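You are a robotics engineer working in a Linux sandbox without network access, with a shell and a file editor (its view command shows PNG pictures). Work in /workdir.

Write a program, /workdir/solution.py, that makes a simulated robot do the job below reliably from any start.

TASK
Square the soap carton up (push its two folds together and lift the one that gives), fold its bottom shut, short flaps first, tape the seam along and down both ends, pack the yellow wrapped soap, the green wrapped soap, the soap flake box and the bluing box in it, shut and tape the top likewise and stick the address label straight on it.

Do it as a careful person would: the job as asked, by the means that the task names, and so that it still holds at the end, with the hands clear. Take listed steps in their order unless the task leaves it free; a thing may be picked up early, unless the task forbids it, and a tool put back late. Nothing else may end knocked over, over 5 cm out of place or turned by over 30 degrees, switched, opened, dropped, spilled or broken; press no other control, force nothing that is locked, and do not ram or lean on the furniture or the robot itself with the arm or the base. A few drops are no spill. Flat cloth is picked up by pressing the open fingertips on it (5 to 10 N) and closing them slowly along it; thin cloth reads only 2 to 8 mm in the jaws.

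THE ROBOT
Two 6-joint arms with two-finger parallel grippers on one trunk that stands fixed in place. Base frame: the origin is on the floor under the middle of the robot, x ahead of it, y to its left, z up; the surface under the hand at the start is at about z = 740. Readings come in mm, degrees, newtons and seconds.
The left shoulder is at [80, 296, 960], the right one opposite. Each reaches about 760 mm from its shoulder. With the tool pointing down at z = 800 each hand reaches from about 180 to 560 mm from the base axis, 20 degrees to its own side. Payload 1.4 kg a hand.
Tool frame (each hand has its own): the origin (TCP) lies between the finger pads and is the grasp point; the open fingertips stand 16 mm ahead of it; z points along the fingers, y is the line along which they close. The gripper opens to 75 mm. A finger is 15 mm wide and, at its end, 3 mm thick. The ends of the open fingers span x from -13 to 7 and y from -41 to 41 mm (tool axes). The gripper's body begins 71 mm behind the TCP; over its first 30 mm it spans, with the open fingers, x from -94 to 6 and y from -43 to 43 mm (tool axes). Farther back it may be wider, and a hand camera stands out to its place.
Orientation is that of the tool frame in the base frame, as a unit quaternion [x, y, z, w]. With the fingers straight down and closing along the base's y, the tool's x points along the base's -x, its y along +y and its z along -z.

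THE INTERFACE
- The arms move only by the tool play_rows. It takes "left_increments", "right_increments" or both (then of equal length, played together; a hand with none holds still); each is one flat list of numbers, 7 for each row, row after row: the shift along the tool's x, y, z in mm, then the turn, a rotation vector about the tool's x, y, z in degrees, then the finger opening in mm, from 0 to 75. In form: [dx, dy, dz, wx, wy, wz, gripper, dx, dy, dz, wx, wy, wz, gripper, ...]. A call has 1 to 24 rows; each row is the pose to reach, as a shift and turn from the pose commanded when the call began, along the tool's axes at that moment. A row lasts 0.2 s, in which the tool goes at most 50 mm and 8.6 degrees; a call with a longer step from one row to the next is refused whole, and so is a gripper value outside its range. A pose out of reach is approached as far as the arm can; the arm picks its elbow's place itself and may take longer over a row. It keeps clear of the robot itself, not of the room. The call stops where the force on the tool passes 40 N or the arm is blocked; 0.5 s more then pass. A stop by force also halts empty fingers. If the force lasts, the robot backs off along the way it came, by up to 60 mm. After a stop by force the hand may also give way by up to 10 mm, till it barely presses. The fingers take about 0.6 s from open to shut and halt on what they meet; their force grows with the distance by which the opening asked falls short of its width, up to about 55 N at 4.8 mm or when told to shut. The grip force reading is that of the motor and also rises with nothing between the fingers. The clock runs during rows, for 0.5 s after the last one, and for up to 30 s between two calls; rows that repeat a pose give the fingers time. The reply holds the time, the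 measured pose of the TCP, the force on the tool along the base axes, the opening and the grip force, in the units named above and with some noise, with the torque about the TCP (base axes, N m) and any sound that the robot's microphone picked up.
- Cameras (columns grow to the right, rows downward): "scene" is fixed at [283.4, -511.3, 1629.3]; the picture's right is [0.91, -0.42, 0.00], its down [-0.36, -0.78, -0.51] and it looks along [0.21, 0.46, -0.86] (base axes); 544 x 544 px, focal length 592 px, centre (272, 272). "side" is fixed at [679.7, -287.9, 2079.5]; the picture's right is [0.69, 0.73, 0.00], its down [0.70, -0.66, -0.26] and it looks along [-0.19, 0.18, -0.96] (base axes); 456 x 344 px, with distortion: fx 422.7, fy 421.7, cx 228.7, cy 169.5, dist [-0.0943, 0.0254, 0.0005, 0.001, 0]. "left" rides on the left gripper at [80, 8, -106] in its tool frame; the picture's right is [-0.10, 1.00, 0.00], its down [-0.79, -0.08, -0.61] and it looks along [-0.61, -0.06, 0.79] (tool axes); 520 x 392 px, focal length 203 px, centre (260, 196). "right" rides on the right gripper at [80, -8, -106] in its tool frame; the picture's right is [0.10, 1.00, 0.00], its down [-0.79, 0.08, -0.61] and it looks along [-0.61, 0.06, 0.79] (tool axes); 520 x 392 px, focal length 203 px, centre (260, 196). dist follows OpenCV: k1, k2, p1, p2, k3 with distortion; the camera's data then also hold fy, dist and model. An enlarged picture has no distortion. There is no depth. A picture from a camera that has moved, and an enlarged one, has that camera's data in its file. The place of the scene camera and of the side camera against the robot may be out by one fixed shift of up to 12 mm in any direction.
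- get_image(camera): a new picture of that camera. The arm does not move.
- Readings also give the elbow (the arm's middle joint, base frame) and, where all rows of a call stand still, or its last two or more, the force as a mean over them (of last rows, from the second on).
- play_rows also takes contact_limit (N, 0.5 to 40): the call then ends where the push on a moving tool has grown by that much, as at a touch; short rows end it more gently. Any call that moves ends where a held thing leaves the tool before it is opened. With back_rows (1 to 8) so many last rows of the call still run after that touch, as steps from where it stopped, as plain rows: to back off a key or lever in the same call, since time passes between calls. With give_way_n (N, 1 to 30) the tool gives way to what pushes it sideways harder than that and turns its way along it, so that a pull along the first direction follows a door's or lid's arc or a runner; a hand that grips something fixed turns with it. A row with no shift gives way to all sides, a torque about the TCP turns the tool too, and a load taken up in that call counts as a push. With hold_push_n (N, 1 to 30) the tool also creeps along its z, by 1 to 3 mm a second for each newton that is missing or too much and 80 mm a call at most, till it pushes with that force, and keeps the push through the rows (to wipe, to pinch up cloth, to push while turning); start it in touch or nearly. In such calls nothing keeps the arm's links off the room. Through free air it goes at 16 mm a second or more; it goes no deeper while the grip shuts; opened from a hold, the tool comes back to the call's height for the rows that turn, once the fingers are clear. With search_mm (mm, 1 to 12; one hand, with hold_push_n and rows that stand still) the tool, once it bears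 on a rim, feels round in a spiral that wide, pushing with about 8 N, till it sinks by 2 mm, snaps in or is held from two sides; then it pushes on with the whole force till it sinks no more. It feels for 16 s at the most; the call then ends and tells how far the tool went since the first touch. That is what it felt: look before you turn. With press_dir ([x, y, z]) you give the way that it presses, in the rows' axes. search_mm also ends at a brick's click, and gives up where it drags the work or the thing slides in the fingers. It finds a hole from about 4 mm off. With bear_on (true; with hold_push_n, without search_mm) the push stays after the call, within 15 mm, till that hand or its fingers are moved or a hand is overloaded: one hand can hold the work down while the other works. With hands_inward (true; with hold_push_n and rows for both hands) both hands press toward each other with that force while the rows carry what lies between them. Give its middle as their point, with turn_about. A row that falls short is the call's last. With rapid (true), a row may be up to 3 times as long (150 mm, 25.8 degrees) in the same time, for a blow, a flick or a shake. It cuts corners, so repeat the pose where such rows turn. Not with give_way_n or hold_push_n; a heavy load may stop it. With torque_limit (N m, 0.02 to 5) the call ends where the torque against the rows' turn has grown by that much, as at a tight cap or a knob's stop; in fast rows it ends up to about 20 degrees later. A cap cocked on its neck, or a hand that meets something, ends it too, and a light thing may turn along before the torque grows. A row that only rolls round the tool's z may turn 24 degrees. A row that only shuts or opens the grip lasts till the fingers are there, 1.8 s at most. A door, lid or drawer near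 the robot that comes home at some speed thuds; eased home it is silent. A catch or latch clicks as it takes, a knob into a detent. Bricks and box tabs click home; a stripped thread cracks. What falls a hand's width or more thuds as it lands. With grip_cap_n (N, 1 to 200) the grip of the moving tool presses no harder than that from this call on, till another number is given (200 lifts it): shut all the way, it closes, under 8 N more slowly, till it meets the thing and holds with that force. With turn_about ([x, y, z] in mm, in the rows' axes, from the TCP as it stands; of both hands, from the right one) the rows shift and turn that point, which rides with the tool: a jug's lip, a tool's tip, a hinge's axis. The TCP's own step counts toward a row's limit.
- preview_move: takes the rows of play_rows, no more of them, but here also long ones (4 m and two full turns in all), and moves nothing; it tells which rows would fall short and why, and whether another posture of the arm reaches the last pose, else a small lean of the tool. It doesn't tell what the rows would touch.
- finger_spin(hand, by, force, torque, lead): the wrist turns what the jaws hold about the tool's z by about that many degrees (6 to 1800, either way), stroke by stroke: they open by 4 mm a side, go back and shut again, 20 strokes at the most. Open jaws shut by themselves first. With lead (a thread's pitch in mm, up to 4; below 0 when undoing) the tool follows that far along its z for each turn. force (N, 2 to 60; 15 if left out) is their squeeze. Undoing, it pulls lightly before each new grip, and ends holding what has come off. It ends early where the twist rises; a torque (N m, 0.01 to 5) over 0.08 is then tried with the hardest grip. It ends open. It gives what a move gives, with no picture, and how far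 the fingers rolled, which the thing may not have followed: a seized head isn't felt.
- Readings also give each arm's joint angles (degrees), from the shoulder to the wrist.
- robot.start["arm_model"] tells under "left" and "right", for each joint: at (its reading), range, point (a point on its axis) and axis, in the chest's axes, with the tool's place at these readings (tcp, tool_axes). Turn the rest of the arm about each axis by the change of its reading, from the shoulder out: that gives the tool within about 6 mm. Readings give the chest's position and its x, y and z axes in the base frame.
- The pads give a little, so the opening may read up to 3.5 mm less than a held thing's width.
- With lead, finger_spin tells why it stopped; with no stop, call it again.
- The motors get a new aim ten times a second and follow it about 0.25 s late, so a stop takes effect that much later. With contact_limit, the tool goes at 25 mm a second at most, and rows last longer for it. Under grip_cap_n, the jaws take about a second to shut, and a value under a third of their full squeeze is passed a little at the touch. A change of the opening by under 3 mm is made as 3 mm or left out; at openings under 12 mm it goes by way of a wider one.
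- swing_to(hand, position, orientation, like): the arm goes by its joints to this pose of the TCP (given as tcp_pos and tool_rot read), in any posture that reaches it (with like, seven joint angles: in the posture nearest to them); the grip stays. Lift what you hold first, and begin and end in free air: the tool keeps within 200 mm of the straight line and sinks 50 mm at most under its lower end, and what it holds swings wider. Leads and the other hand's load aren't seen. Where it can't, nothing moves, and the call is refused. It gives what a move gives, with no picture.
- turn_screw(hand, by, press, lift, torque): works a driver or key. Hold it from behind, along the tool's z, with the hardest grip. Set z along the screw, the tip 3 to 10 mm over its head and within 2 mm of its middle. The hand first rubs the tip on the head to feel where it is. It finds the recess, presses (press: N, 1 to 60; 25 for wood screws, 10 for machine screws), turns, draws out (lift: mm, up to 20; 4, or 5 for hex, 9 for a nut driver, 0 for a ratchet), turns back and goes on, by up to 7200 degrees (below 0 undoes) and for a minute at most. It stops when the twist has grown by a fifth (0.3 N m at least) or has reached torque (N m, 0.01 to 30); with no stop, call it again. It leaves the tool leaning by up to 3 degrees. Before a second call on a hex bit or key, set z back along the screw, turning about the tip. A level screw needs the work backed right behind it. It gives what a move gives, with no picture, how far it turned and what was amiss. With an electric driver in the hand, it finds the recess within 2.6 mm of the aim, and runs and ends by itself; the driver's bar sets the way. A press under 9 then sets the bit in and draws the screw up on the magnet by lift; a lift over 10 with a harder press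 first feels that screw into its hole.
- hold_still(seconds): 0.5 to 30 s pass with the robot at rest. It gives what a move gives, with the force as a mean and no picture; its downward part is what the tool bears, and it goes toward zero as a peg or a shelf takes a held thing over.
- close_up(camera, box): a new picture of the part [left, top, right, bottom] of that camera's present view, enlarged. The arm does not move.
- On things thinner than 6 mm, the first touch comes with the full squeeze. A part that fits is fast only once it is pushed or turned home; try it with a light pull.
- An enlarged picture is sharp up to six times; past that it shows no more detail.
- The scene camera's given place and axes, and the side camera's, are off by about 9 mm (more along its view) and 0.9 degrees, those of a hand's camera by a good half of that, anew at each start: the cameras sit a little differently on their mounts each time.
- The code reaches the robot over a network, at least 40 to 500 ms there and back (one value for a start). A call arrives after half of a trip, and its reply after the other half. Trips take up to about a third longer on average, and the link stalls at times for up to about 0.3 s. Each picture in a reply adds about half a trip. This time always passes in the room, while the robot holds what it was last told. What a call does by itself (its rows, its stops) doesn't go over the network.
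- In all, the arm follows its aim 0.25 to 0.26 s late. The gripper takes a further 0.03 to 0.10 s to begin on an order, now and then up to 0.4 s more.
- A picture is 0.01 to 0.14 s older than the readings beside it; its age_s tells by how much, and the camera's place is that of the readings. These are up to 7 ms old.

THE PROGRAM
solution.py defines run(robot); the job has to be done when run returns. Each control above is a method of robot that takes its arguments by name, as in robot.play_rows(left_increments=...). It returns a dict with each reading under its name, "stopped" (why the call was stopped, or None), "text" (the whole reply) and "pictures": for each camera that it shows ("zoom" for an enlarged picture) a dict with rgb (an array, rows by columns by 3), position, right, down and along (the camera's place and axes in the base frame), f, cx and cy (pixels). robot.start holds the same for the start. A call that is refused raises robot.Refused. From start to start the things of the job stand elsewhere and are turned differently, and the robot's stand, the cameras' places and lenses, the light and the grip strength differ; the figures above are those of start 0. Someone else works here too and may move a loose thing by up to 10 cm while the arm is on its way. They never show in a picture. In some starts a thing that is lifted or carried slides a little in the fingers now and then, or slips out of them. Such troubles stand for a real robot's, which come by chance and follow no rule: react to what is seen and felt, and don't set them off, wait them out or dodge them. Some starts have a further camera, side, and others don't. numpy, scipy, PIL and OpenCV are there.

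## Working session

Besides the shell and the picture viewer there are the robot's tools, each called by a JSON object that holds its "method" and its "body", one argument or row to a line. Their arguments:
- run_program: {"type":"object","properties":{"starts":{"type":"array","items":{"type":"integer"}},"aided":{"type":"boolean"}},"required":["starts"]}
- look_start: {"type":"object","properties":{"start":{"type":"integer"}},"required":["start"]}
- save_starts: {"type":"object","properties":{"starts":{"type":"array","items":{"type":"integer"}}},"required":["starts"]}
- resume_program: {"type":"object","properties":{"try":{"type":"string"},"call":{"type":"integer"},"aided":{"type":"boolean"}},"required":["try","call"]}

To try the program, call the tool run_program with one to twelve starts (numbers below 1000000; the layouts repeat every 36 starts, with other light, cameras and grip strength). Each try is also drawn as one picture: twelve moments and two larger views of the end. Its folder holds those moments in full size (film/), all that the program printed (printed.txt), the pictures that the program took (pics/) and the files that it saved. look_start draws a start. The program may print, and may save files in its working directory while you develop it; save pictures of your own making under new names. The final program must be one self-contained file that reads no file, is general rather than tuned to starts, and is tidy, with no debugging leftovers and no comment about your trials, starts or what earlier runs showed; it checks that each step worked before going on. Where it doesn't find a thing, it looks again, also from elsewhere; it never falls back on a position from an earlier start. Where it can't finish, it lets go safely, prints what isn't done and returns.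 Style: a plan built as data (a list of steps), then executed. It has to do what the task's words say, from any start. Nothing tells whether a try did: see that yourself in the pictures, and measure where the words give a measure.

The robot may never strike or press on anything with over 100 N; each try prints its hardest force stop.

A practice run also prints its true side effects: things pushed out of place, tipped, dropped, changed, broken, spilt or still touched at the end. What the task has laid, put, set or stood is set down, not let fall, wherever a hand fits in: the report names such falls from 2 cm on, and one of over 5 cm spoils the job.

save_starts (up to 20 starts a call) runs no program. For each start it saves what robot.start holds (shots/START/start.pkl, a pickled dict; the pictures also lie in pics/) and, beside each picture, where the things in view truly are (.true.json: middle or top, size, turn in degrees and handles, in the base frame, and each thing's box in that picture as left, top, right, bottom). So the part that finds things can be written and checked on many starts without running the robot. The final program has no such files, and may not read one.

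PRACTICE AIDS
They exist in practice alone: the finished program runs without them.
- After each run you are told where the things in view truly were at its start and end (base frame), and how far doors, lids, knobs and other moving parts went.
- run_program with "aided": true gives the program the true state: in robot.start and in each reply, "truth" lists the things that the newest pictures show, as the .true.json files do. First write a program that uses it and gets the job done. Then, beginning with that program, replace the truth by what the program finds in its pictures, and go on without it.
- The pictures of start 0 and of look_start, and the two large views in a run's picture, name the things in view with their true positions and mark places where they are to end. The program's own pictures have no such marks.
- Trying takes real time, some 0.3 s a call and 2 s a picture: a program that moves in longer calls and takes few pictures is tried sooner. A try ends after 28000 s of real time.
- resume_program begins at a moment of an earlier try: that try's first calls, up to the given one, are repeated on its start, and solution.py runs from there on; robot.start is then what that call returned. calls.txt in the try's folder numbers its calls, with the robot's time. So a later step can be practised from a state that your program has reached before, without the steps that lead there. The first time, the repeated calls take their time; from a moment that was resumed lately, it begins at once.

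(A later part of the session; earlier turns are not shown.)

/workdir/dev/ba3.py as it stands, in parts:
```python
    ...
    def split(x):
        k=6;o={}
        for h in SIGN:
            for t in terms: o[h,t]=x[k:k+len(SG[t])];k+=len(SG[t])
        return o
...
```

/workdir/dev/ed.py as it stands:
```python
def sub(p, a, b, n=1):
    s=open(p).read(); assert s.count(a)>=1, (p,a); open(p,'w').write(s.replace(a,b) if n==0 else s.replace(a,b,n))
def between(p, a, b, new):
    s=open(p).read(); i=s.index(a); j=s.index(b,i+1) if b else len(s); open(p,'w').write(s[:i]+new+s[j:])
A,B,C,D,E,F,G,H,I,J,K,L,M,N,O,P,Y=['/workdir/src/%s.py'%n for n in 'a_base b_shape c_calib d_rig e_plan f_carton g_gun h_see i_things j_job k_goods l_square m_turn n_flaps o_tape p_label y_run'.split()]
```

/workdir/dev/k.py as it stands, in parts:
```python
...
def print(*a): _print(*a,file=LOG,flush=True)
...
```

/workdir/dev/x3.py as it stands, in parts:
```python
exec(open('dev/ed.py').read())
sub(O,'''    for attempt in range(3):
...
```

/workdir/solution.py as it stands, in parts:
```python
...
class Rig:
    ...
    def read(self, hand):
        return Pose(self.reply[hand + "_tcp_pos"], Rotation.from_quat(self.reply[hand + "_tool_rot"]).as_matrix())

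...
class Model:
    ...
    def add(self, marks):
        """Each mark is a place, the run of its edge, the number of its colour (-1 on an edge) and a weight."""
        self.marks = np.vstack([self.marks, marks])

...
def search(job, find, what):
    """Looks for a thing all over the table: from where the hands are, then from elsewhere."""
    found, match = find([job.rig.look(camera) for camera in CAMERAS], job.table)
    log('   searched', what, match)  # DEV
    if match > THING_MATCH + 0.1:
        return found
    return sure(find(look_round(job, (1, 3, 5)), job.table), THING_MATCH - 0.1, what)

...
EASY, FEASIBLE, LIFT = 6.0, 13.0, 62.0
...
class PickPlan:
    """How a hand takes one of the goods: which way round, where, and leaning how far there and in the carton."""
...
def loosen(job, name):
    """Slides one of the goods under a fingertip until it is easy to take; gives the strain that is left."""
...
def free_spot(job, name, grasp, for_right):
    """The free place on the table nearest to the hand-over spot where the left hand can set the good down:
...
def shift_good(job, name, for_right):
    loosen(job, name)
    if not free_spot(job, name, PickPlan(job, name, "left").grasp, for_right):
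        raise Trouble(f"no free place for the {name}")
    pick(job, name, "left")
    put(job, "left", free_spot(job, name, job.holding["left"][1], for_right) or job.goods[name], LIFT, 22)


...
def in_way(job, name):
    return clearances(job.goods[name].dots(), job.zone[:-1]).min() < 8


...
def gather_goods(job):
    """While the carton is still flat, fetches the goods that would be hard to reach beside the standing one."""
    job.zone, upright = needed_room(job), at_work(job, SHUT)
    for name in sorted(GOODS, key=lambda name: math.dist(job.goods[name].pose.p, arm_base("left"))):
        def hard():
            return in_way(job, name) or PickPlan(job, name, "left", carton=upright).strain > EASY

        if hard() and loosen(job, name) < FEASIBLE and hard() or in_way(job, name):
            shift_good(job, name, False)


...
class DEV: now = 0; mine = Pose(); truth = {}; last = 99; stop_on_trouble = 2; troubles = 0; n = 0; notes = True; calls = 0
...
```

```bash
cd /workdir; cat src/k_goods.py | tail -n +151; cat dev/opt.py
```

```text
    if place is not job.goods[name]:
        lower(pose.shifted(lag + 19 * UP), 10, 12, 2)
        st(rig, 'above')  # DEV
    lower(pose.shifted(lag - 2 * UP), 36, 12, 2)
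    st(rig, 'put')  # DEV
    rig.set_grip(hand, min(round(rig.opening(hand) + wide), 75), rest=3, grip_cap_n=200)
    job.let_be(hand, place)
    rig.go(hand, rig.aim[hand].shifted(50 * UP), step=15)
    rig.go(hand, pose.shifted(max(height, 75) * UP), step=30, rest=1)


def coming_obstacles(job, name):
    """All that is in the way of one of the goods now, or will be once the carton stands."""
    return job.obstacles(name) + (at_work(job, SHUT).blocks() if job.carton.lies() else [])


def slide_plan(job, name):
    """A hand, its pose on top of one of the goods and a free, straight shift after which the left hand
    can take that more easily; None if there is no such shift."""
    good, obstacles = job.goods[name], job.obstacles(name)
    later, room = coming_obstacles(job, name), min(clearances(good.dots(), obstacles).min() - 1, 9)
    options, best = [], (awkwardness("left", good, later) - 1.5, None)
    for way in (vec(cos(a), sin(a), 0) for a in range(0, 360, 15)):
        ends = []
        for distance in range(15, 181, 15):
            moved = good.moved(Pose(distance * way))
            if clearances(moved.dots(), obstacles).min() < room or not job.table.holds(moved.corners(), 10).all():
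                break
            ends.append((awkwardness("left", moved, later) + distance / 50, distance * way))
        options += sorted(ends, key=lambda end: end[0])[:1]
    for (cost, shift), hand in itertools.product(sorted(options, key=lambda option: option[0])[:8], HANDS):
        outward, across = heading(good.pose.p - arm_base(hand)), good.pose.R[:, 1]
        spot = good.pose.p + good.size[2] / 2 * UP - (good.size[1] / 2 - 11) * (unit(shift) @ across) * across

        def press(x):
            return touching(rz(outward + x[0]) @ rx(x[1]) @ ry(limited(x[2], 28)) @ DOWN, spot, UP)

        def stances(x):
            return [Stance({hand: press(x).shifted(share * shift + gap * UP)}, [good.moved(Pose(share * shift))])
                    for share, gap in ((0, 0), (0, 35), (0.5, 0), (1, 0), (1, 35))]

        if cost < best[0]:
            x, left = tune(stances, (0, 0, -15), (40, 14, 14), obstacles, [(75, -55, -15), (-75, 55, -15)])
            if left < FEASIBLE and cost + left / 2 < best[0]:
                best = cost + left / 2, (hand, press(x), shift)
                log('   slide', name[:6], hand, shift, x, round(cost, 1), round(left, 1))  # DEV
    return best[1]


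def slide(rig, hand, press, shift):
    """Presses with the very tip, which grips, and draws it along until it is there or slips off; gives how far it came."""
    rig.go(hand, press.shifted(14 * UP), step=15, rest=1)
    rig.settle(hand, press.shifted(14 * UP), within=3, tries=2)
    rig.go(hand, press, pushing(hand, press, -4.5 * UP), step=8, rest=1)
    st(rig, 'on top')  # DEV
    for share in np.linspace(0, 1, 2 + int(np.linalg.norm(shift) / 24))[1:]:
        rig.go(hand, pushing(hand, press.shifted(share * shift), 2 * unit(shift) - 4.5 * UP), step=10, rest=2 * int(share))
        if rig.pose(hand)(TIP)[2] < press(TIP)[2] - 14:
            break
    st(rig, 'slid')  # DEV
    at = press.shifted((rig.pose(hand)(TIP) - press(TIP)) * (1, 1, 0))
    rig.go(hand, at, at.shifted(45 * UP), step=12, rest=2)
    return at.p - press.p


def loosen(job, name):
    """Slides one of the goods under a fingertip until it is easy to take; gives the strain that is left."""
    for attempt in range(6):
        strained = PickPlan(job, name, "left").strain
        plan = strained > EASY and attempt < 5 and slide_plan(job, name)
        if not plan:
            return strained
        (hand, press, shift), before = plan, job.goods[name]
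        job.travel({hand: press.shifted(35 * UP)}, {hand: 0}, rest=3)
        if still_there(job, name, hand):
            shift = slide(job.rig, hand, press.shifted(job.goods[name].pose.p - before.pose.p), shift)
            job.goods[name] = job.goods[name].moved(Pose(shift))
            still_there(job, name, hand)


def hand_over_spot(job):
    return vec(max(job.table.near + 62, 310), job.work.p[1] + 255, TABLE)


def free_spot(job, name, grasp, for_right):
    """The free place on the table nearest to the hand-over spot where the left hand can set the good down:
    one from which the right hand can pack it, or else one outside the working zone. None if there is none."""
    size, obstacles = job.goods[name].size, coming_obstacles(job, name)
    for margin, bearable, step in ((28, EASY, 15.0), (16, EASY, 15.0), (10, FEASIBLE, 15.0), (6, FEASIBLE, 7.0)):
        grid = job.table.grid(TABLE + size[2] / 2, 25, step).reshape(-1, 3)
        far = np.linalg.norm(grid - hand_over_spot(job), axis=1)
        grid = grid[np.argsort(far)[:(far < (140 if for_right else 430)).sum()]]
        zone = [] if for_right else job.zone if margin > 20 else job.zone[:-1]
        blocks, best = obstacles + [Block(b.pose, b.size + 24 - 2 * margin) for b in zone], (bearable, None)
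        for place in grid[clearances(np.column_stack([grid, np.full(len(grid), size[1] / 2)]), blocks) > margin][:400]:
            for good in (Block(Pose(place, rz(yaw)), size) for yaw in range(0, 360, 20 if step > 10 else 10)):
                if job.rig.room("left", good.pose @ grasp) < 3:
                    continue
                if clearances(good.dots(), blocks).min() < margin or not job.table.holds(good.corners(), min(margin - 6, 8)).all():
                    continue
                strained = worst(grasp_stances("left", good, grasp), obstacles)
                if for_right and strained < best[0]:
                    strained = max(strained, awkwardness("right", good, obstacles))
                best = min(best, (strained, good), key=lambda option: option[0])
            if best[0] < 2:
                break
        if best[1]:
            log('   spot', name[:6], margin, best[1].pose.p, round(best[0], 1))  # DEV
            return best[1]


def shift_good(job, name, for_right):
    loosen(job, name)
    if not free_spot(job, name, PickPlan(job, name, "left").grasp, for_right):
        raise Trouble(f"no free place for the {name}")
    pick(job, name, "left")
    put(job, "left", free_spot(job, name, job.holding["left"][1], for_right) or job.goods[name], LIFT, 22)


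def hand_over(job, name):
    """The left hand brings it within the right hand's reach, and first clears a place for that if need be."""
    others = sorted(set(job.goods) - {name}, key=lambda other: -math.dist(job.goods[other].pose.p, hand_over_spot(job)))
    loosen(job, name)
    while others and not free_spot(job, name, PickPlan(job, name, "left").grasp, True):
        shift_good(job, others.pop(), False)
    shift_good(job, name, True)


def in_carton(job, name):
    return (np.abs(job.carton.pose.inv()(job.goods[name].pose.p)[:2]) < (HALF_WIDTH, HALF_LENGTH)).all()


def lies_packed(job, name):
    """Whether it lies in the carton already: about in its place, or where the hand cannot mend that."""
    good, slot = job.goods[name].pose, slot_of(job, name).pose
    in_place = math.dist(good.p, slot.p) < 16 and abs(good.R[:, 0] @ slot.R[:, 0]) > cos(12)
    return in_carton(job, name) and (in_place or PickPlan(job, name, "right", True).strain > FEASIBLE + 5)


def pack(job, name):
    """The right hand lays it in the carton."""
    def over_slot():
        slot = slot_of(job, name)
        return {"right": (tipped(slot, lean) @ job.holding["right"][1]).shifted(over_flaps(slot) * UP)}, slot

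    if not lies_packed(job, name):
        if not in_carton(job, name) and PickPlan(job, name, "right", True).strain > EASY:
            hand_over(job, name)
        see_carton(job)
        lean = pick(job, name, "right", True).packing_lean
        slot = approach(job, over_slot, {})
        put(job, "right", slot, over_flaps(slot), 9, lean)
        if not see_close(job, good_model(GOODS[name][0], slot.size), slot.pose, 110, "right"):
            job.lost[name] = "right"
            raise Trouble(f"the {name} is not to be seen in its place")
    job.packed[name] = job.goods.pop(name)
DEV.stop_on_trouble = 8
```

```bash
cd /workdir; python3 - <<'E'
exec(open('dev/ed.py').read())
sub(L, '''        if hard() and loosen(job, name) < FEASIBLE and hard() or in_way(job, name):
            shift_good(job, name, False)
''', '''        worth_moving = hard() and loosen(job, name) < FEASIBLE and hard()
        if in_way(job, name) or worth_moving and free_spot(job, name, PickPlan(job, name, "left").grasp, False):
            shift_good(job, name, False)
''')
E
cat > mkfinal <<'E'
#!/bin/sh
cd /workdir; cat src/[a-y]_*.py | grep -v '# DEV$' > solution.py; python3 -m py_compile solution.py; python3 dev/unused.py solution.py; wc -l solution.py; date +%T
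E
chmod +x mkfinal
cat > dev/unused.py <<'E'
import ast, sys, builtins, re, collections
src = open(sys.argv[1]).read(); tree = ast.parse(src)
loads = collections.Counter(n.id for n in ast.walk(tree) if isinstance(n, ast.Name) and isinstance(n.ctx, ast.Load))
attrs = collections.Counter(n.attr for n in ast.walk(tree) if isinstance(n, ast.Attribute) and isinstance(n.ctx, ast.Load))
top = set()
for n in tree.body:
    names = []
    if isinstance(n, (ast.FunctionDef, ast.ClassDef)): names = [n.name]
    elif isinstance(n, ast.Assign): names = [m.id for t in n.targets for m in ast.walk(t) if isinstance(m, ast.Name)]
    elif isinstance(n, (ast.Import, ast.ImportFrom)): names = [(a.asname or a.name).split('.')[0] for a in n.names]
    for name in names:
        if name in top: print('twice', name, n.lineno)
        top.add(name)
        if not loads[name] and name != 'run': print('unused top', name, n.lineno)
    if isinstance(n, ast.ClassDef):
        for m in n.body:
            if isinstance(m, ast.FunctionDef) and not m.name.startswith('__') and not attrs[m.name]: print('unused method', n.name, m.name, m.lineno)
for n in ast.walk(tree):
    if isinstance(n, ast.Attribute) and isinstance(n.ctx, ast.Store) and not attrs[n.attr]: print('unused attr', n.attr, n.lineno)
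def scope(f, outer):
    args = {a.arg for g in ast.walk(f) if isinstance(g, ast.arguments) for a in g.args + g.kwonlyargs + [x for x in (g.vararg, g.kwarg) if x]}
    stores = {n.id: n.lineno for n in ast.walk(f) if isinstance(n, ast.Name) and isinstance(n.ctx, ast.Store)}
    inner = {n.name: n.lineno for n in ast.walk(f) if isinstance(n, ast.FunctionDef) and n is not f}
    exc = {n.name for n in ast.walk(f) if isinstance(n, ast.ExceptHandler) and n.name}
    used = {n.id for n in ast.walk(f) if isinstance(n, ast.Name) and isinstance(n.ctx, ast.Load)}
    for name, line in {**stores, **inner}.items():
        if name not in used and name != '_': print('unused local', f.name, name, line)
    for name in args - used - {'self', '_'}: print('unused arg', f.name, name, f.lineno)
    for name in used - args - set(stores) - set(inner) - exc - outer - set(dir(builtins)): print('UNDEFINED', f.name, name, f.lineno)
for n in tree.body:
    if isinstance(n, ast.FunctionDef): scope(n, top)
    if isinstance(n, ast.ClassDef):
        for m in n.body:
            if isinstance(m, ast.FunctionDef): scope(m, top)
for k, line in enumerate(src.splitlines(), 1):
    if len(line) > 140: print('long', k, len(line))
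    if re.search(r'DEV|truth|dev_', line): print('dev', k, line)
E
cp solution.py dev/solution_080.py; ./mkfinal
```

```text
unused attr angle 325
unused local drag_plan left 1934
unused local carry left 2064
unused local keeping_plan left 2186
unused local fold_long_flap left 2270
unused local shift_gun left 2419
unused local far_hold_plan left 2477
long 2077 141
2780 solution.py
05:10:23
```

```bash
cd /workdir; cat src/a_base.py | head -60; cat src/d_rig.py
```

```text
import functools
import itertools
import math
import re

import cv2
import numpy as np
from scipy.spatial.distance import cdist
from scipy.spatial.transform import Rotation

HANDS = ("left", "right")
CAMERAS = ("scene", *HANDS)
OTHER = {"left": "right", "right": "left"}
TABLE = 740.0


# ---------------------------------------------------------------- geometry

def vec(*values):
    return np.array(values, float)


def unit(v):
    return np.asarray(v, float) / np.linalg.norm(v)


def turn(rotvec):
    """Rotation matrix of a rotation vector in degrees."""
    return cv2.Rodrigues(np.radians(np.asarray(rotvec, float)))[0]


def turn_of(matrix):
    return np.degrees(Rotation.from_matrix(matrix).as_rotvec())


def cos(angle):
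    return math.cos(math.radians(angle))


def sin(angle):
    return math.sin(math.radians(angle))


def rx(a):
    return np.array([[1, 0, 0], [0, cos(a), -sin(a)], [0, sin(a), cos(a)]])


def ry(a):
    return np.array([[cos(a), 0, sin(a)], [0, 1, 0], [-sin(a), 0, cos(a)]])


def rz(a):
    return np.array([[cos(a), -sin(a), 0], [sin(a), cos(a), 0], [0, 0, 1]])


def heading(v):
    return math.degrees(math.atan2(v[1], v[0]))


def wrap(angle, period=360.0):

# ---------------------------------------------------------------- moving

class Trouble(Exception):
    """A step did not work out."""


def in_steps(start, goals, step, spin):
    """Rows of poses, by hand, through the goals, no more than step mm and spin degrees apart."""
    rows = []
    for goal in goals:
        far, turned = np.max([start[h].gap(goal[h]) for h in goal], axis=0)
        count = max(1, int(np.ceil(max(far / step, turned / spin) - 1e-6)))
        rows += [{h: start[h].towards(goal[h], (i + 1) / count) for h in goal} for i in range(count)]
        start = goal
    return rows


class Rig:
    """The robot in true coordinates: corrects readings and commands by the calibration."""

    def __init__(self, robot):
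        self.robot, self.reply = robot, robot.start
        self.offsets = {h: np.zeros(6) for h in HANDS}
        self.told = {h: self.read(h) for h in HANDS}
        self.aim = {h: self.pose(h) for h in HANDS}
        self.lead = {h: np.zeros(6) for h in HANDS}
        self.led = {h: inverse(h, self.aim[h]) for h in HANDS}
        self.grip = {h: float(np.clip(round(self.opening(h)), 0, 75)) for h in HANDS}
        self.nominal_mounts = {h: Pose((80, -8 * SIDE[h], -106), tool_axes(
            (-0.6097, 0.0597 * SIDE[h], 0.7902), (0.0974 * SIDE[h], 0.9953, 0))) for h in HANDS}
        self.mounts = dict(self.nominal_mounts)
        self.scene = View(robot.start["pictures"]["scene"], "scene")
        self.casts = dict.fromkeys(CAMERAS, np.zeros(3))
        self.held, self.unsure, self.heard = dict.fromkeys(HANDS, NOTHING), set(), []

    def read(self, hand):
        return Pose(self.reply[hand + "_tcp_pos"], Rotation.from_quat(self.reply[hand + "_tool_rot"]).as_matrix())

    def opening(self, hand):
        return self.reply[hand + "_opening"]

    def to_true(self, hand, pose):
        q = inverse(hand, pose)
        return forward(hand, q + sag(q) + self.offsets[hand])

    def pose(self, hand):
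        return self.to_true(hand, self.read(hand))

    def room(self, hand, pose):
        """Degrees that the joints have left to their ends at this pose."""
        q = inverse(hand, pose) - self.offsets[hand]
        return min((q - SAFE_RANGE[:, 0]).min(), (SAFE_RANGE[:, 1] - q).min())

    def adopt(self, calibration):
        self.offsets, self.mounts = calibration["offsets"], calibration["mounts"]
        self.scene.pose = nudged(self.scene.told, calibration["scene"])
        self.aim = {h: forward(h, self.led[h] + self.offsets[h]) for h in HANDS}

    def balls(self, hand):
        """Balls that cover the whole arm as it stands, with what it holds."""
        pose = self.pose(hand)
        q = inverse(hand, pose)
        return np.vstack([hand_balls(hand, pose, round(self.opening(hand)), q),
                          placed(arm_frames(hand, q)[0], UPPER_BALLS), placed(pose, self.held[hand])])

    def look(self, camera, box=None):
        if box is None:
            picture = self.robot.get_image(camera=camera)["pictures"][camera]
        else:
            picture = self.robot.close_up(camera=camera, box=[int(v) for v in box])["pictures"]["zoom"]
        view = View(picture, camera, self.scene.pose)
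        if camera in HANDS:
            tool = view.told @ self.nominal_mounts[camera].inv()
            view.joints = inverse(camera, tool)
            view.pose = self.to_true(camera, tool) @ self.mounts[camera]
        view.cast = self.casts[camera]
        view.mask_out(np.vstack([self.balls(h) for h in HANDS]))
        return view

    def look_at(self, place, size, cameras=CAMERAS):
        """Views of the space this wide around a place, from those of the cameras that have it before them."""
        views = []
        for camera in cameras:
            if camera in HANDS:
                pose, f, frame = self.pose(camera) @ self.mounts[camera], 203, vec(520, 392)
            else:
                pose, f, frame = self.scene.pose, self.scene.f, 2 * self.scene.centre
            local = pose.inv()(place)
            depth = max(local[2], 1)
            middle, half = frame / 2 + f * local[:2] / depth, frame / frame[1] * f * size / 2 / depth
            if local[2] > 40 and (np.abs(middle - frame / 2) < frame / 2 + 0.4 * half).all():
                low = np.clip(middle - half, 0, frame - 2 * half)
                views.append(self.look(camera, (*low, *low + 2 * half) if half[1] < 0.4 * frame[1] else None))
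        return views

    def command(self, hand, pose):
        """The pose to ask for, with the joints led on by as much as their friction holds them back."""
        q = inverse(hand, pose) - self.offsets[hand]
        self.lead[hand] = np.clip(self.lead[hand] + 2.5 * (q - self.led[hand]), -FRICTION, FRICTION)
        self.led[hand] = q
        return forward(hand, np.clip(q - sag(q) + self.lead[hand], SAFE_RANGE[:, 0], SAFE_RANGE[:, 1]))

    def follow(self, paths, grips=None, step=35.0, spin=7.0, rest=0, may_stop=False, **options):
        """Leads one or both hands through lists of poses in step; tells whether they went the whole way."""
        grips = {h: float((grips or {}).get(h, self.grip[h])) for h in paths}
        goals = [{h: path[min(k, len(path) - 1)] for h, path in paths.items()}
                 for k in range(max(len(path) for path in paths.values()))]
        goals = in_steps(self.aim, goals, step, spin)
        rows = in_steps(self.told, [{h: self.command(h, goal[h]) for h in paths} for goal in goals], 49.5, 8.5)
        rows += [rows[-1]] * rest
        self.grip.update(grips)
        for first in range(0, len(rows), 24):
            chunk, increments = rows[first:first + 24], {}
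            for h in paths:
                shifts = [self.told[h].inv() @ row[h] for row in chunk]
                increments[h + "_increments"] = [float(v) for s in shifts for v in (*s.p, *turn_of(s.R), grips[h])]
            self.reply = self.robot.play_rows(**increments, **options)
            self.heard += re.findall(r"\w+", " ".join(re.findall(r"heard: (.*)", self.reply["text"])))
            short = re.search(r"(\w+) hand out of reach.*?row (\d+)", self.reply["text"])
            stopped = self.reply["stopped"] or short and short[0]
            if stopped: log('STOP', [l for l in self.reply["text"].split(chr(10)) if not l.startswith(('left_', 'right_', 'chest', 'time')) and 'allow a turn' not in l])  # DEV
            for h in paths:
                self.told[h], self.aim[h] = chunk[int(short[2]) - 1 if short else -1][h], goals[-1][h]
                dev_lag(self, h)  # DEV
                if stopped:
                    self.aim[h] = self.to_true(h, self.told[h])
            for h in HANDS:
                if self.reply["stopped"] or short and short[1] == h:
                    self.told[h], self.aim[h] = self.read(h), self.pose(h)
                    self.unsure.add(h)
            if stopped and may_stop:
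                return False
            if stopped:
                raise Trouble(f"stopped: {stopped}")
        return True

    def both(self, pairs, **options):
        """Leads both hands through a list of poses by hand."""
        self.follow({h: [pair[h] for pair in pairs] for h in HANDS}, **options)

    def wait(self, seconds):
        self.reply = self.robot.hold_still(seconds=seconds)

    def resync(self, hand):
        """In free air: sets the commanded pose anew, which a call that ended early leaves in doubt."""
        self.aim[hand] = self.pose(hand)
        self.told[hand] = told = self.command(hand, self.aim[hand])
        self.reply = self.robot.swing_to(hand=hand, position=told.p.tolist(), like=self.reply[hand + "_joint angles"],
                                         orientation=Rotation.from_matrix(told.R).as_quat().tolist())
        self.unsure.discard(hand)

    def go(self, hand, *poses, grip=None, **options):
        self.follow({hand: poses}, None if grip is None else {hand: grip}, **options)

    def work_fingers(self, poses, grip, rest=3, **options):
        """Opens or shuts hands at these poses. A stop halts the fingers and lets both arms go slack, so they are told again."""
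        aims, grips = {**self.aim, **poses}, {**self.grip, **dict.fromkeys(poses, grip)}
        if not self.follow({h: [poses[h]] for h in poses}, grips, rest=rest, may_stop=True, **options):
            self.follow({h: [aims[h]] for h in HANDS}, grips, step=12, rest=rest, may_stop=True)

    def set_grip(self, hand, grip, rest=3, **options):
        self.work_fingers({hand: self.aim[hand]}, grip, rest, **options)

    def settle(self, hand, goal, within=1.5, tries=3):
        """Moves the command on until the hand itself stands at the goal."""
        for _ in range(tries):
            at = self.pose(hand)
            far, turned = at.gap(goal)
            aim = self.aim[hand]
            if max(far, turned) < within or aim.gap(at)[0] > 30:
                break
            self.go(hand, Pose(aim.p + 0.9 * (goal.p - at.p), turn(0.9 * turn_of(goal.R @ at.R.T)) @ aim.R), rest=1)
```

```bash
cd /workdir; cat src/m_turn.py src/n_flaps.py
```

```text
# ---------------------------------------------------------------- turning the carton between two fingertips

def pinch_pose(axis, hand, x, gap=0.0):
    """Closed fingertips on a short wall, where the y of axis meets it."""
    slant, swing, roll = x
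    normal, along = -SIDE[hand] * axis.R[:, 1], axis.R @ vec(sin(swing), 0, -cos(swing))
    axes = tool_axes(along * sin(slant) - normal * cos(slant), np.cross(axis.R[:, 1], along)) @ rz(-SIDE[hand] * roll)
    return touching(axes, axis.p + normal * (HALF_LENGTH + BOARD / 2), normal, gap)


def pinching(axis, hand, x, squeeze):
    return pushing(hand, pinch_pose(axis, hand, x), squeeze * SIDE[hand] * axis.R[:, 1] + 0.6 * UP)


def pinch_evenly(rig, box, axis, leans, squeeze):
    """Pinches with the two fingertips right across from each other, or else the open carton would be sheared.
    Gives the shift of each hand's command that this took."""
    shifts = dict.fromkeys(HANDS, np.zeros(3))

    def poses(gap):
        return {h: pinch_pose(axis, h, leans[h], gap).shifted(shifts[h]) for h in HANDS}

    def misses():
        return {h: (rig.pose(h)(TIP) - pinch_pose(axis, h, leans[h])(TIP)) @ axis.R * (1, 0, 1) @ axis.R.T for h in HANDS}

    rig.both([poses(5)], step=12, rest=2)
    for attempt in range(4):
        shifts = {h: shifts[h] - (0.8 if attempt else 1) * miss for h, miss in misses().items()}
        rig.both([poses(8), poses(-3)] + [{h: pinching(axis, h, leans[h], squeeze).shifted(shifts[h]) for h in HANDS}], step=8, rest=1)
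        log('  misses', *[miss @ axis.R for miss in misses().values()])  # DEV
        uneven = np.subtract(*misses().values()) @ box.R * (1, 0, 0.4)
        if np.linalg.norm(uneven) < (0.42 + 0.2 * attempt) * squeeze:
            return shifts
    raise Trouble("the fingertips do not meet the carton evenly")


def carry(job, stages_of, result):
    """Pinches the carton and takes the pinch through stages (lists of axes), pausing after each for it to swing;
    then checks that it stands as the result should."""
    rig, squeeze = job.rig, 6.4 if result.lower == SHUT else 4.8

    def plan():
        stages, leans = stages_of(job.carton.pose), {}
        axes = [axis for stage in stages for axis in stage]
        keys = [(axes[0], 25), (axes[-1], 25), (axes[0], 0)] + [(stage[-1], 0) for stage in stages]
        for hand in HANDS:
            def stances(x):
                at_walls = [Stance({hand: pinch_pose(axis, hand, x, gap)}, [Block(axis, (330, 247, 330))]) for axis, gap in keys]
                return at_walls + [Stance({hand: pinching(axis, hand, x, 0.8 * squeeze)}, commanded=True) for axis, _ in keys[2:]]

            leans[hand], left = tune(stances, (52, 40, -18), (8, 25, 4), job.obstacles("carton"))
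            log('  pinch', hand, leans[hand], round(left, 1))  # DEV
        return {h: pinch_pose(axes[0], h, leans[h], 25) for h in HANDS}, leans

    def apart(axis, gap, back=0.0):
        return {h: pinch_pose(axis, h, leans[h], gap).backed(back) for h in HANDS}

    leans = approach(job, plan, dict.fromkeys(HANDS, 0))
    stages = stages_of(job.carton.pose)
    job.mishaps = [job.carton]
    shifts = pinch_evenly(rig, job.carton.pose, stages[0][0], leans, squeeze)
    dev_note(job, 'pinched')  # DEV
    job.mishaps += [Carton(lying(job.work, wall), wall, result.upper, result.lower) for wall in (88, 65)]
    job.carton = result
    for stage in stages:
        rig.both([{h: pinching(axis, h, leans[h], squeeze).shifted(shifts[h] / 2) for h in HANDS} for axis in stage], step=9, spin=3, rest=3)
        dev_note(job, 'carry')  # DEV
    rig.both([apart(stages[-1][-1], 25)], step=12, rest=1)
    rig.both([apart(stages[-1][-1], 25, 60)], step=30)
    stand_back(job)
    see_carton(job, reach=48, swing=14)
    if job.carton.lies() or job.carton.lower != result.lower:
        raise Trouble("the carton has slipped from the fingers")


def level_frame(box):
    """The frame on the table under the carton's middle, with its y along the carton's."""
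    return Pose((*box.p[:2], TABLE), rz(heading(box.R[:, 1]) - 90))


def ahead(frame, *places):
    return [frame @ Pose((x, 0, z)) for x, z in places]


def at_work(job, lower):
    """The carton as it is to stand in the work place, on open or on shut flaps."""
    return Carton(standing(*job.work.p[:2], heading(job.work.R[:, 0]), lower == SHUT), lower=lower)


def stand_up(job):
    """Lifted near its nearer end, the lying carton swings to hang by that end, and is set down so."""
    result = at_work(job, job.carton.lower)

    def stages(box):
        swing = ahead(level_frame(box), (-36, box.p[2] - TABLE - 5), (-24, 142), (4, 184), (34, 210))
        height = result.pose.p[2] - TABLE + 36
        over, *down = ahead(job.work, (12, 210), (12, height + 9), (-5, height - 3))
        return [swing, [swing[-1].towards(over, k) for k in np.linspace(0, 1, 6)], down]

    carry(job, stages, result)


def turn_bottom_up(job):
    if job.carton.lies():
        if abs(job.carton.wall - 90) > 9:
            square_up(job)
        stand_up(job)
    bring_to_work(job, 42, 16)


def turn_upright(job):
    """Lifted low and off its middle, the carton swings most of the way over, and is laid on its bottom."""
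    def stages(box):
        start = ahead(level_frame(box), (-19, box.p[2] - TABLE - 35), (-19, box.p[2] - TABLE - 15))
        return [start + ahead(job.work, (-5, 145), (0, 180)), ahead(job.work, (-45, 178), (-55, 160)),
                ahead(job.work, (-50, 137), (-15, 132), (12, 114), (32, 87), (19, 87))]

    if job.carton.lies():
        stand_up(job)
    elif job.carton.lower == OPEN:
        carry(job, stages, at_work(job, SHUT))
    bring_to_work(job)


def in_place(job, near, straight):
    far, turned = level_frame(job.carton.pose).gap(job.work)
    return far < near and turned < straight


def bring_to_work(job, near=26, straight=5.5):
    """Lifts the standing carton to the work place if it is off by more than so many mm or degrees."""
    def stages(box):
        height = box.p[2] - TABLE + 28
        start, goal = level_frame(box) @ Pose((0, 0, height)), job.work @ Pose((0, 0, height))
        return [[start] + [start.towards(goal, k).shifted(12 * UP) for k in np.linspace(0, 1, 5)] + [goal]]

    for attempt in range(3):
        if in_place(job, near + 8 * attempt, straight + attempt):
            return
        carry(job, stages, Carton(at_work(job, job.carton.lower).pose, job.carton.wall, job.carton.upper, job.carton.lower))
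    raise Trouble("the carton does not come to stand in its place")

# ---------------------------------------------------------------- folding the flaps

KEPT_AT = 27


def creasing_plan(job, hand):
    """An open hand's pose, by flap angle, as one finger folds its short flap in and the other stays outside."""
    side = -SIDE[hand]

    def pose(x, angle, gap=0.0):
        toward, left, spin = blend(x[:9], angle, (0, 70, 131))
        box, radius = job.carton.squared(), np.interp(angle, (0, 90), (66, 58))
        return on_flap(box, hand, angle, radius, x[9], leaning(box, toward, side * left, spin), gap, 75, -side)

    def stances(x):
        box = job.carton.squared()
        return [Stance({hand: pose(x, angle, gap)}, carton_blocks(box, {"far": 0, "near": 0, hand: angle}, solid=False), {hand: 75})
                for angle, gap in ((0, 20), (0, 0), (35, 0), (70, 0), (100, 0), (131, 0))]

    x, left = tune(stances, (0, 25, 0, 0, 15, 0, 0, 0, 0, -35), (15, 15, 20, 12, 12, 12, 8, 3, 3, 10), job.obstacles("carton"))
    log('  crease', hand, x, round(left, 1))  # DEV
    return functools.partial(pose, x)


def keeping_plan(job):
    """The closed right hand's pose, by flap angle and distance from the hinge, on its short flap."""
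    def pose(x, angle, gap=0.0, radius=60):
        box = job.carton.pose
        return on_flap(box, "right", angle, radius, x[6], leaning(box, *blend(x[:6], angle, (0, 95))), gap)

    def stances(x):
        return [Stance({"right": pose(x, *place)}, carton_blocks(job.carton.pose, {"far": far, "near": near, "right": place[0]}))
                for *place, far, near in ((0, 20, 0, 0), (0, 0, 0, 0), (95, 0, KEPT_AT, 43, 30), (95, 0, KEPT_AT, 72, 0))]

    x, left = tune(stances, (-10, -12, -90, 0, -22, -90, -14), (12, 4, 10, 10, 4, 10, 8), job.obstacles("carton"))
    log('  keep', x, round(left, 1))  # DEV
    return functools.partial(pose, x)


def keep_down(job, pose):
    """The right fingertip folds its short flap flat, and slides back along it to make way for the long flaps.
    Tells whether it has come to rest on the flap."""
    rig, box = job.rig, job.carton.pose

    def push(angle, radius):
        firmly = np.interp(angle, (50, 95), (2, 1))
        return pushing("right", pose(angle, 0, radius), firmly * flap_push(box, "right", angle, radius))

    rig.go("right", *[push(angle, 60) for angle in np.linspace(0, 48, 6)], step=15)
    rig.go("right", *[push(angle, 60) for angle in np.linspace(58, 98, 5)], step=15, rest=10)
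    rig.go("right", *[push(95, radius) for radius in (45, 36, KEPT_AT)], step=8, rest=1)
    for _ in range(3):
        _, along, height = box.inv()(rig.pose("right")(TIP) - pose(95, 0, KEPT_AT)(TIP) + box.p)
        log('   kept at', round(along, 1), round(height, 1))  # DEV
        if along < 4:
            break
        rig.go("right", rig.aim["right"].shifted(-0.8 * along * box.R[:, 1]), step=6, rest=1)
    dev_note(job, 'kept')  # DEV
    job.keeping = [pose(95, 0, KEPT_AT), pose(0, 25)]
    return -14 < height < 8


def fold_short_flaps(job):
    """Each flap is pinched against its wall, so that it stays down; over the goods, the right one is held down instead."""
    rig, creasing = job.rig, ["left"] if job.packed else list(HANDS)

    def plan():
        poses = {h: creasing_plan(job, h) if h in creasing else keeping_plan(job) for h in HANDS}
        return {h: poses[h](0, 20) for h in HANDS}, poses

    poses = approach(job, plan, {h: 75 * (h in creasing) for h in HANDS})
    box = job.carton.squared()

    def push(hand, angle):
        return pushing(hand, poses[hand](angle), flap_push(box, hand, angle, 60), vec(0, SIDE[hand] * 39, 14))

    rig.follow({h: [poses[h](0)] for h in HANDS}, step=20)
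    first = [h for h in creasing if job.carton.upper[h] > 45] or creasing
    for hands in filter(None, (first, [h for h in creasing if h not in first])):
        rig.follow({h: [push(h, angle) for angle in np.linspace(0, 131, 14)] for h in hands}, step=20, rest=1)
        dev_note(job, '131')  # DEV
        rig.work_fingers({h: poses[h](131) for h in hands}, 0, rest=6)
    doubtful = [h for h in creasing if not 5.5 < rig.opening(h) < 10.5]
    if not job.packed:
        rig.wait(3)
    elif not keep_down(job, poses["right"]):
        doubtful.append("right")
    dev_note(job, 'pinched')  # DEV
    rig.work_fingers({h: poses[h](131) for h in creasing}, 75, rest=2)
    rig.follow({h: [poses[h](angle) for angle in (115, 100, 85, 70)] + [poses[h](70).backed(70)] for h in creasing}, step=25)
    job.carton = Carton(box, 90, {**job.carton.upper, "right": 95.0, **dict.fromkeys(creasing, 104.0)}, job.carton.lower)
    stand_back(job, creasing)
    see_carton(job, *doubtful, reach=24, swing=8)
    if min(job.carton.upper[h] for h in HANDS) < 80:
        raise Trouble("a short flap has sprung back")


def flap_grip(box, flap, angle, x, off=0.0):
    """The left hand on the left end of a long flap, or this far off over its corner."""
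    tilt, radius, along = x[0], 62 + limited(x[1], 10) + off * sin(38), 96 + limited(x[2], 13) + off * cos(38)
    frame, side = flap_frame(box, flap, angle), box.R[:, 1]
    return Pose(frame((0, 0, radius)) + along * side, tool_axes(-side * cos(tilt) - frame.R[:, 2] * sin(tilt), -frame.R[:, 2]))


def winding(box, flap, angle, x, twist=3.0):
    """The pose to command so that the gripped flap comes to this angle."""
    pose = pushing("left", flap_grip(box, flap, angle, x), -3.5 * UP)
    return Pose(pose.p, turn(-twist * flap_frame(box, flap, 0).R[:, 1]) @ pose.R)


def fold_long_flap(job, flap):
    """The left hand rolls it most of the way down and lets it spring back to about half."""
    rig = job.rig

    def plan():
        box, start = job.carton.pose, job.carton.upper[flap]
        others = carton_blocks(box, {f: angle for f, angle in job.carton.upper.items() if f != flap})

        def stances(x):
            for angle, off, opening in ((start, 55, 30), (start, 0, 30), (35, 0, 4), (54, 0, 4), (64, 0, 4), (x[3], 0, 4), (45, 65, 25)):
                yield Stance({"left": flap_grip(box, flap, angle, x, off)}, others, {"left": opening})
            yield Stance({"left": winding(box, flap, x[3], x)})

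        x, left = tune(stances, (20, 0, 0, 74), (15, 3, 2, 1.6), job.obstacles("carton"))
        log('  grip', flap, x, round(left, 1))  # DEV
        return {"left": flap_grip(box, flap, start, x, 55)}, x

    if job.packed and not job.keeping and max(job.carton.upper[f] for f in LONG_FLAPS) < 25:
        fold_short_flaps(job)
    x = approach(job, plan, {"left": 32}, flap)
    box, start = job.carton.pose, job.carton.upper[flap]
    close_in(rig, "left", flap_grip(box, flap, start, x, 55), flap_grip(box, flap, start, x))
    rig.set_grip("left", 0)
    if not 1 < rig.opening("left") < 6:
        raise Trouble(f"the fingers missed the {flap} flap")

    wound = functools.partial(winding, box, flap, x=x)
    rig.go("left", wound(start, twist=0), *[wound(angle) for angle in np.linspace(start + 7, max(start + 7, 32), 5)], step=15, rest=1)
    dev_note(job, '35')  # DEV
    if job.keeping and flap == "near":
        rig.go("right", *job.keeping, step=15)
        job.keeping = None
        dev_note(job, 'unkept')  # DEV
    rig.go("left", *[wound(angle) for angle in np.linspace(40, x[3], 5)], step=15, rest=2, may_stop=True)
    rig.wait(3)
    dev_note(job, '72')  # DEV
    rig.go("left", flap_grip(box, flap, 60, x), flap_grip(box, flap, 45, x), step=15, spin=8)
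    rig.set_grip("left", 25, rest=2)
    rig.go("left", flap_grip(box, flap, 45, x, 70), step=20)
    job.carton.upper[flap] = 42.0
    dev_note(job, 'released')  # DEV
    see_carton(job, flap)
    if job.carton.upper[flap] < 30:
        raise Trouble(f"the {flap} flap has sprung back")


def straddle(box, x, height, aside=0.0):
    """The open left hand across the seam, a fingertip over each long flap."""
    axes = leaning(box, 0, x[1], -90)
    return Pose(box((aside, x[0], LONG_HINGE + BOARD / 2 + height)) - axes @ vec(-5, 0, 15), axes)


def press_flaps_shut(job):
    """Presses both long flaps flat with the left hand and keeps them so; gives that hand's pose."""
    rig, ajar = job.rig, [flap for flap in LONG_FLAPS if job.carton.upper[flap] < 80]

    def plan():
        box = job.carton.pose

        def stances(x):
            return [Stance({"left": straddle(box, x, 85)}, openings={"left": 75}),
                    Stance({"left": straddle(box, x, 0)}, carton_blocks(box, SHUT), {"left": 55})]

        x = tune(stances, (80, 38), (5, 10), job.obstacles("carton"))[0]
        return {"left": straddle(box, x, 90)}, functools.partial(straddle, box, x)

    across = approach(job, plan, {"left": 75}, *ajar)
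    if not in_place(job, 55, 13):
        raise Trouble("the carton has been moved")
    far, near = (FLAP * sin(min(job.carton.upper[flap], 55)) for flap in LONG_FLAPS)
    aside = (near - far) / 2 - np.clip((near - far) / 2, -2.5, 2.5)
    rig.go("left", across(86, aside), step=15, rest=1)
    rig.settle("left", across(86, aside), tries=1)
    lag = (rig.aim["left"].p - rig.pose("left").p) * (1, 1, 0)
    rig.go("left", across(55, aside).shifted(lag), pushing("left", across(30, aside), -4 * UP), step=15, rest=1)
    rig.go("left", pushing("left", across(0), -12 * UP), grip=55, step=10, rest=3)
    dev_note(job, 'pressed')  # DEV
    if rig.pose("left").p[2] > across(12).p[2]:
        raise Trouble("the long flaps do not go down")
    unpressed, job.pressing = job.carton, True
    job.carton = Carton(unpressed.pose, 90, SHUT, unpressed.lower)
    see_carton(job, *LONG_FLAPS)
    escaped = {flap: job.carton.upper[flap] for flap in LONG_FLAPS if job.carton.upper[flap] < 80}
    if escaped:
        job.carton.upper = {**unpressed.upper, **dict.fromkeys(ajar, 50.0), **escaped}
        raise Trouble("a long flap has escaped the fingers")
    return across(0)


def end_pressing(job):
    """Without the left hand on them, the long flaps may spring back to half open."""
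    if job.pressing:
        job.mishaps = [Carton(job.carton.pose, 90, {**job.carton.upper, **dict.fromkeys(LONG_FLAPS, 52.0)}, job.carton.lower)]
    job.pressing = False
```

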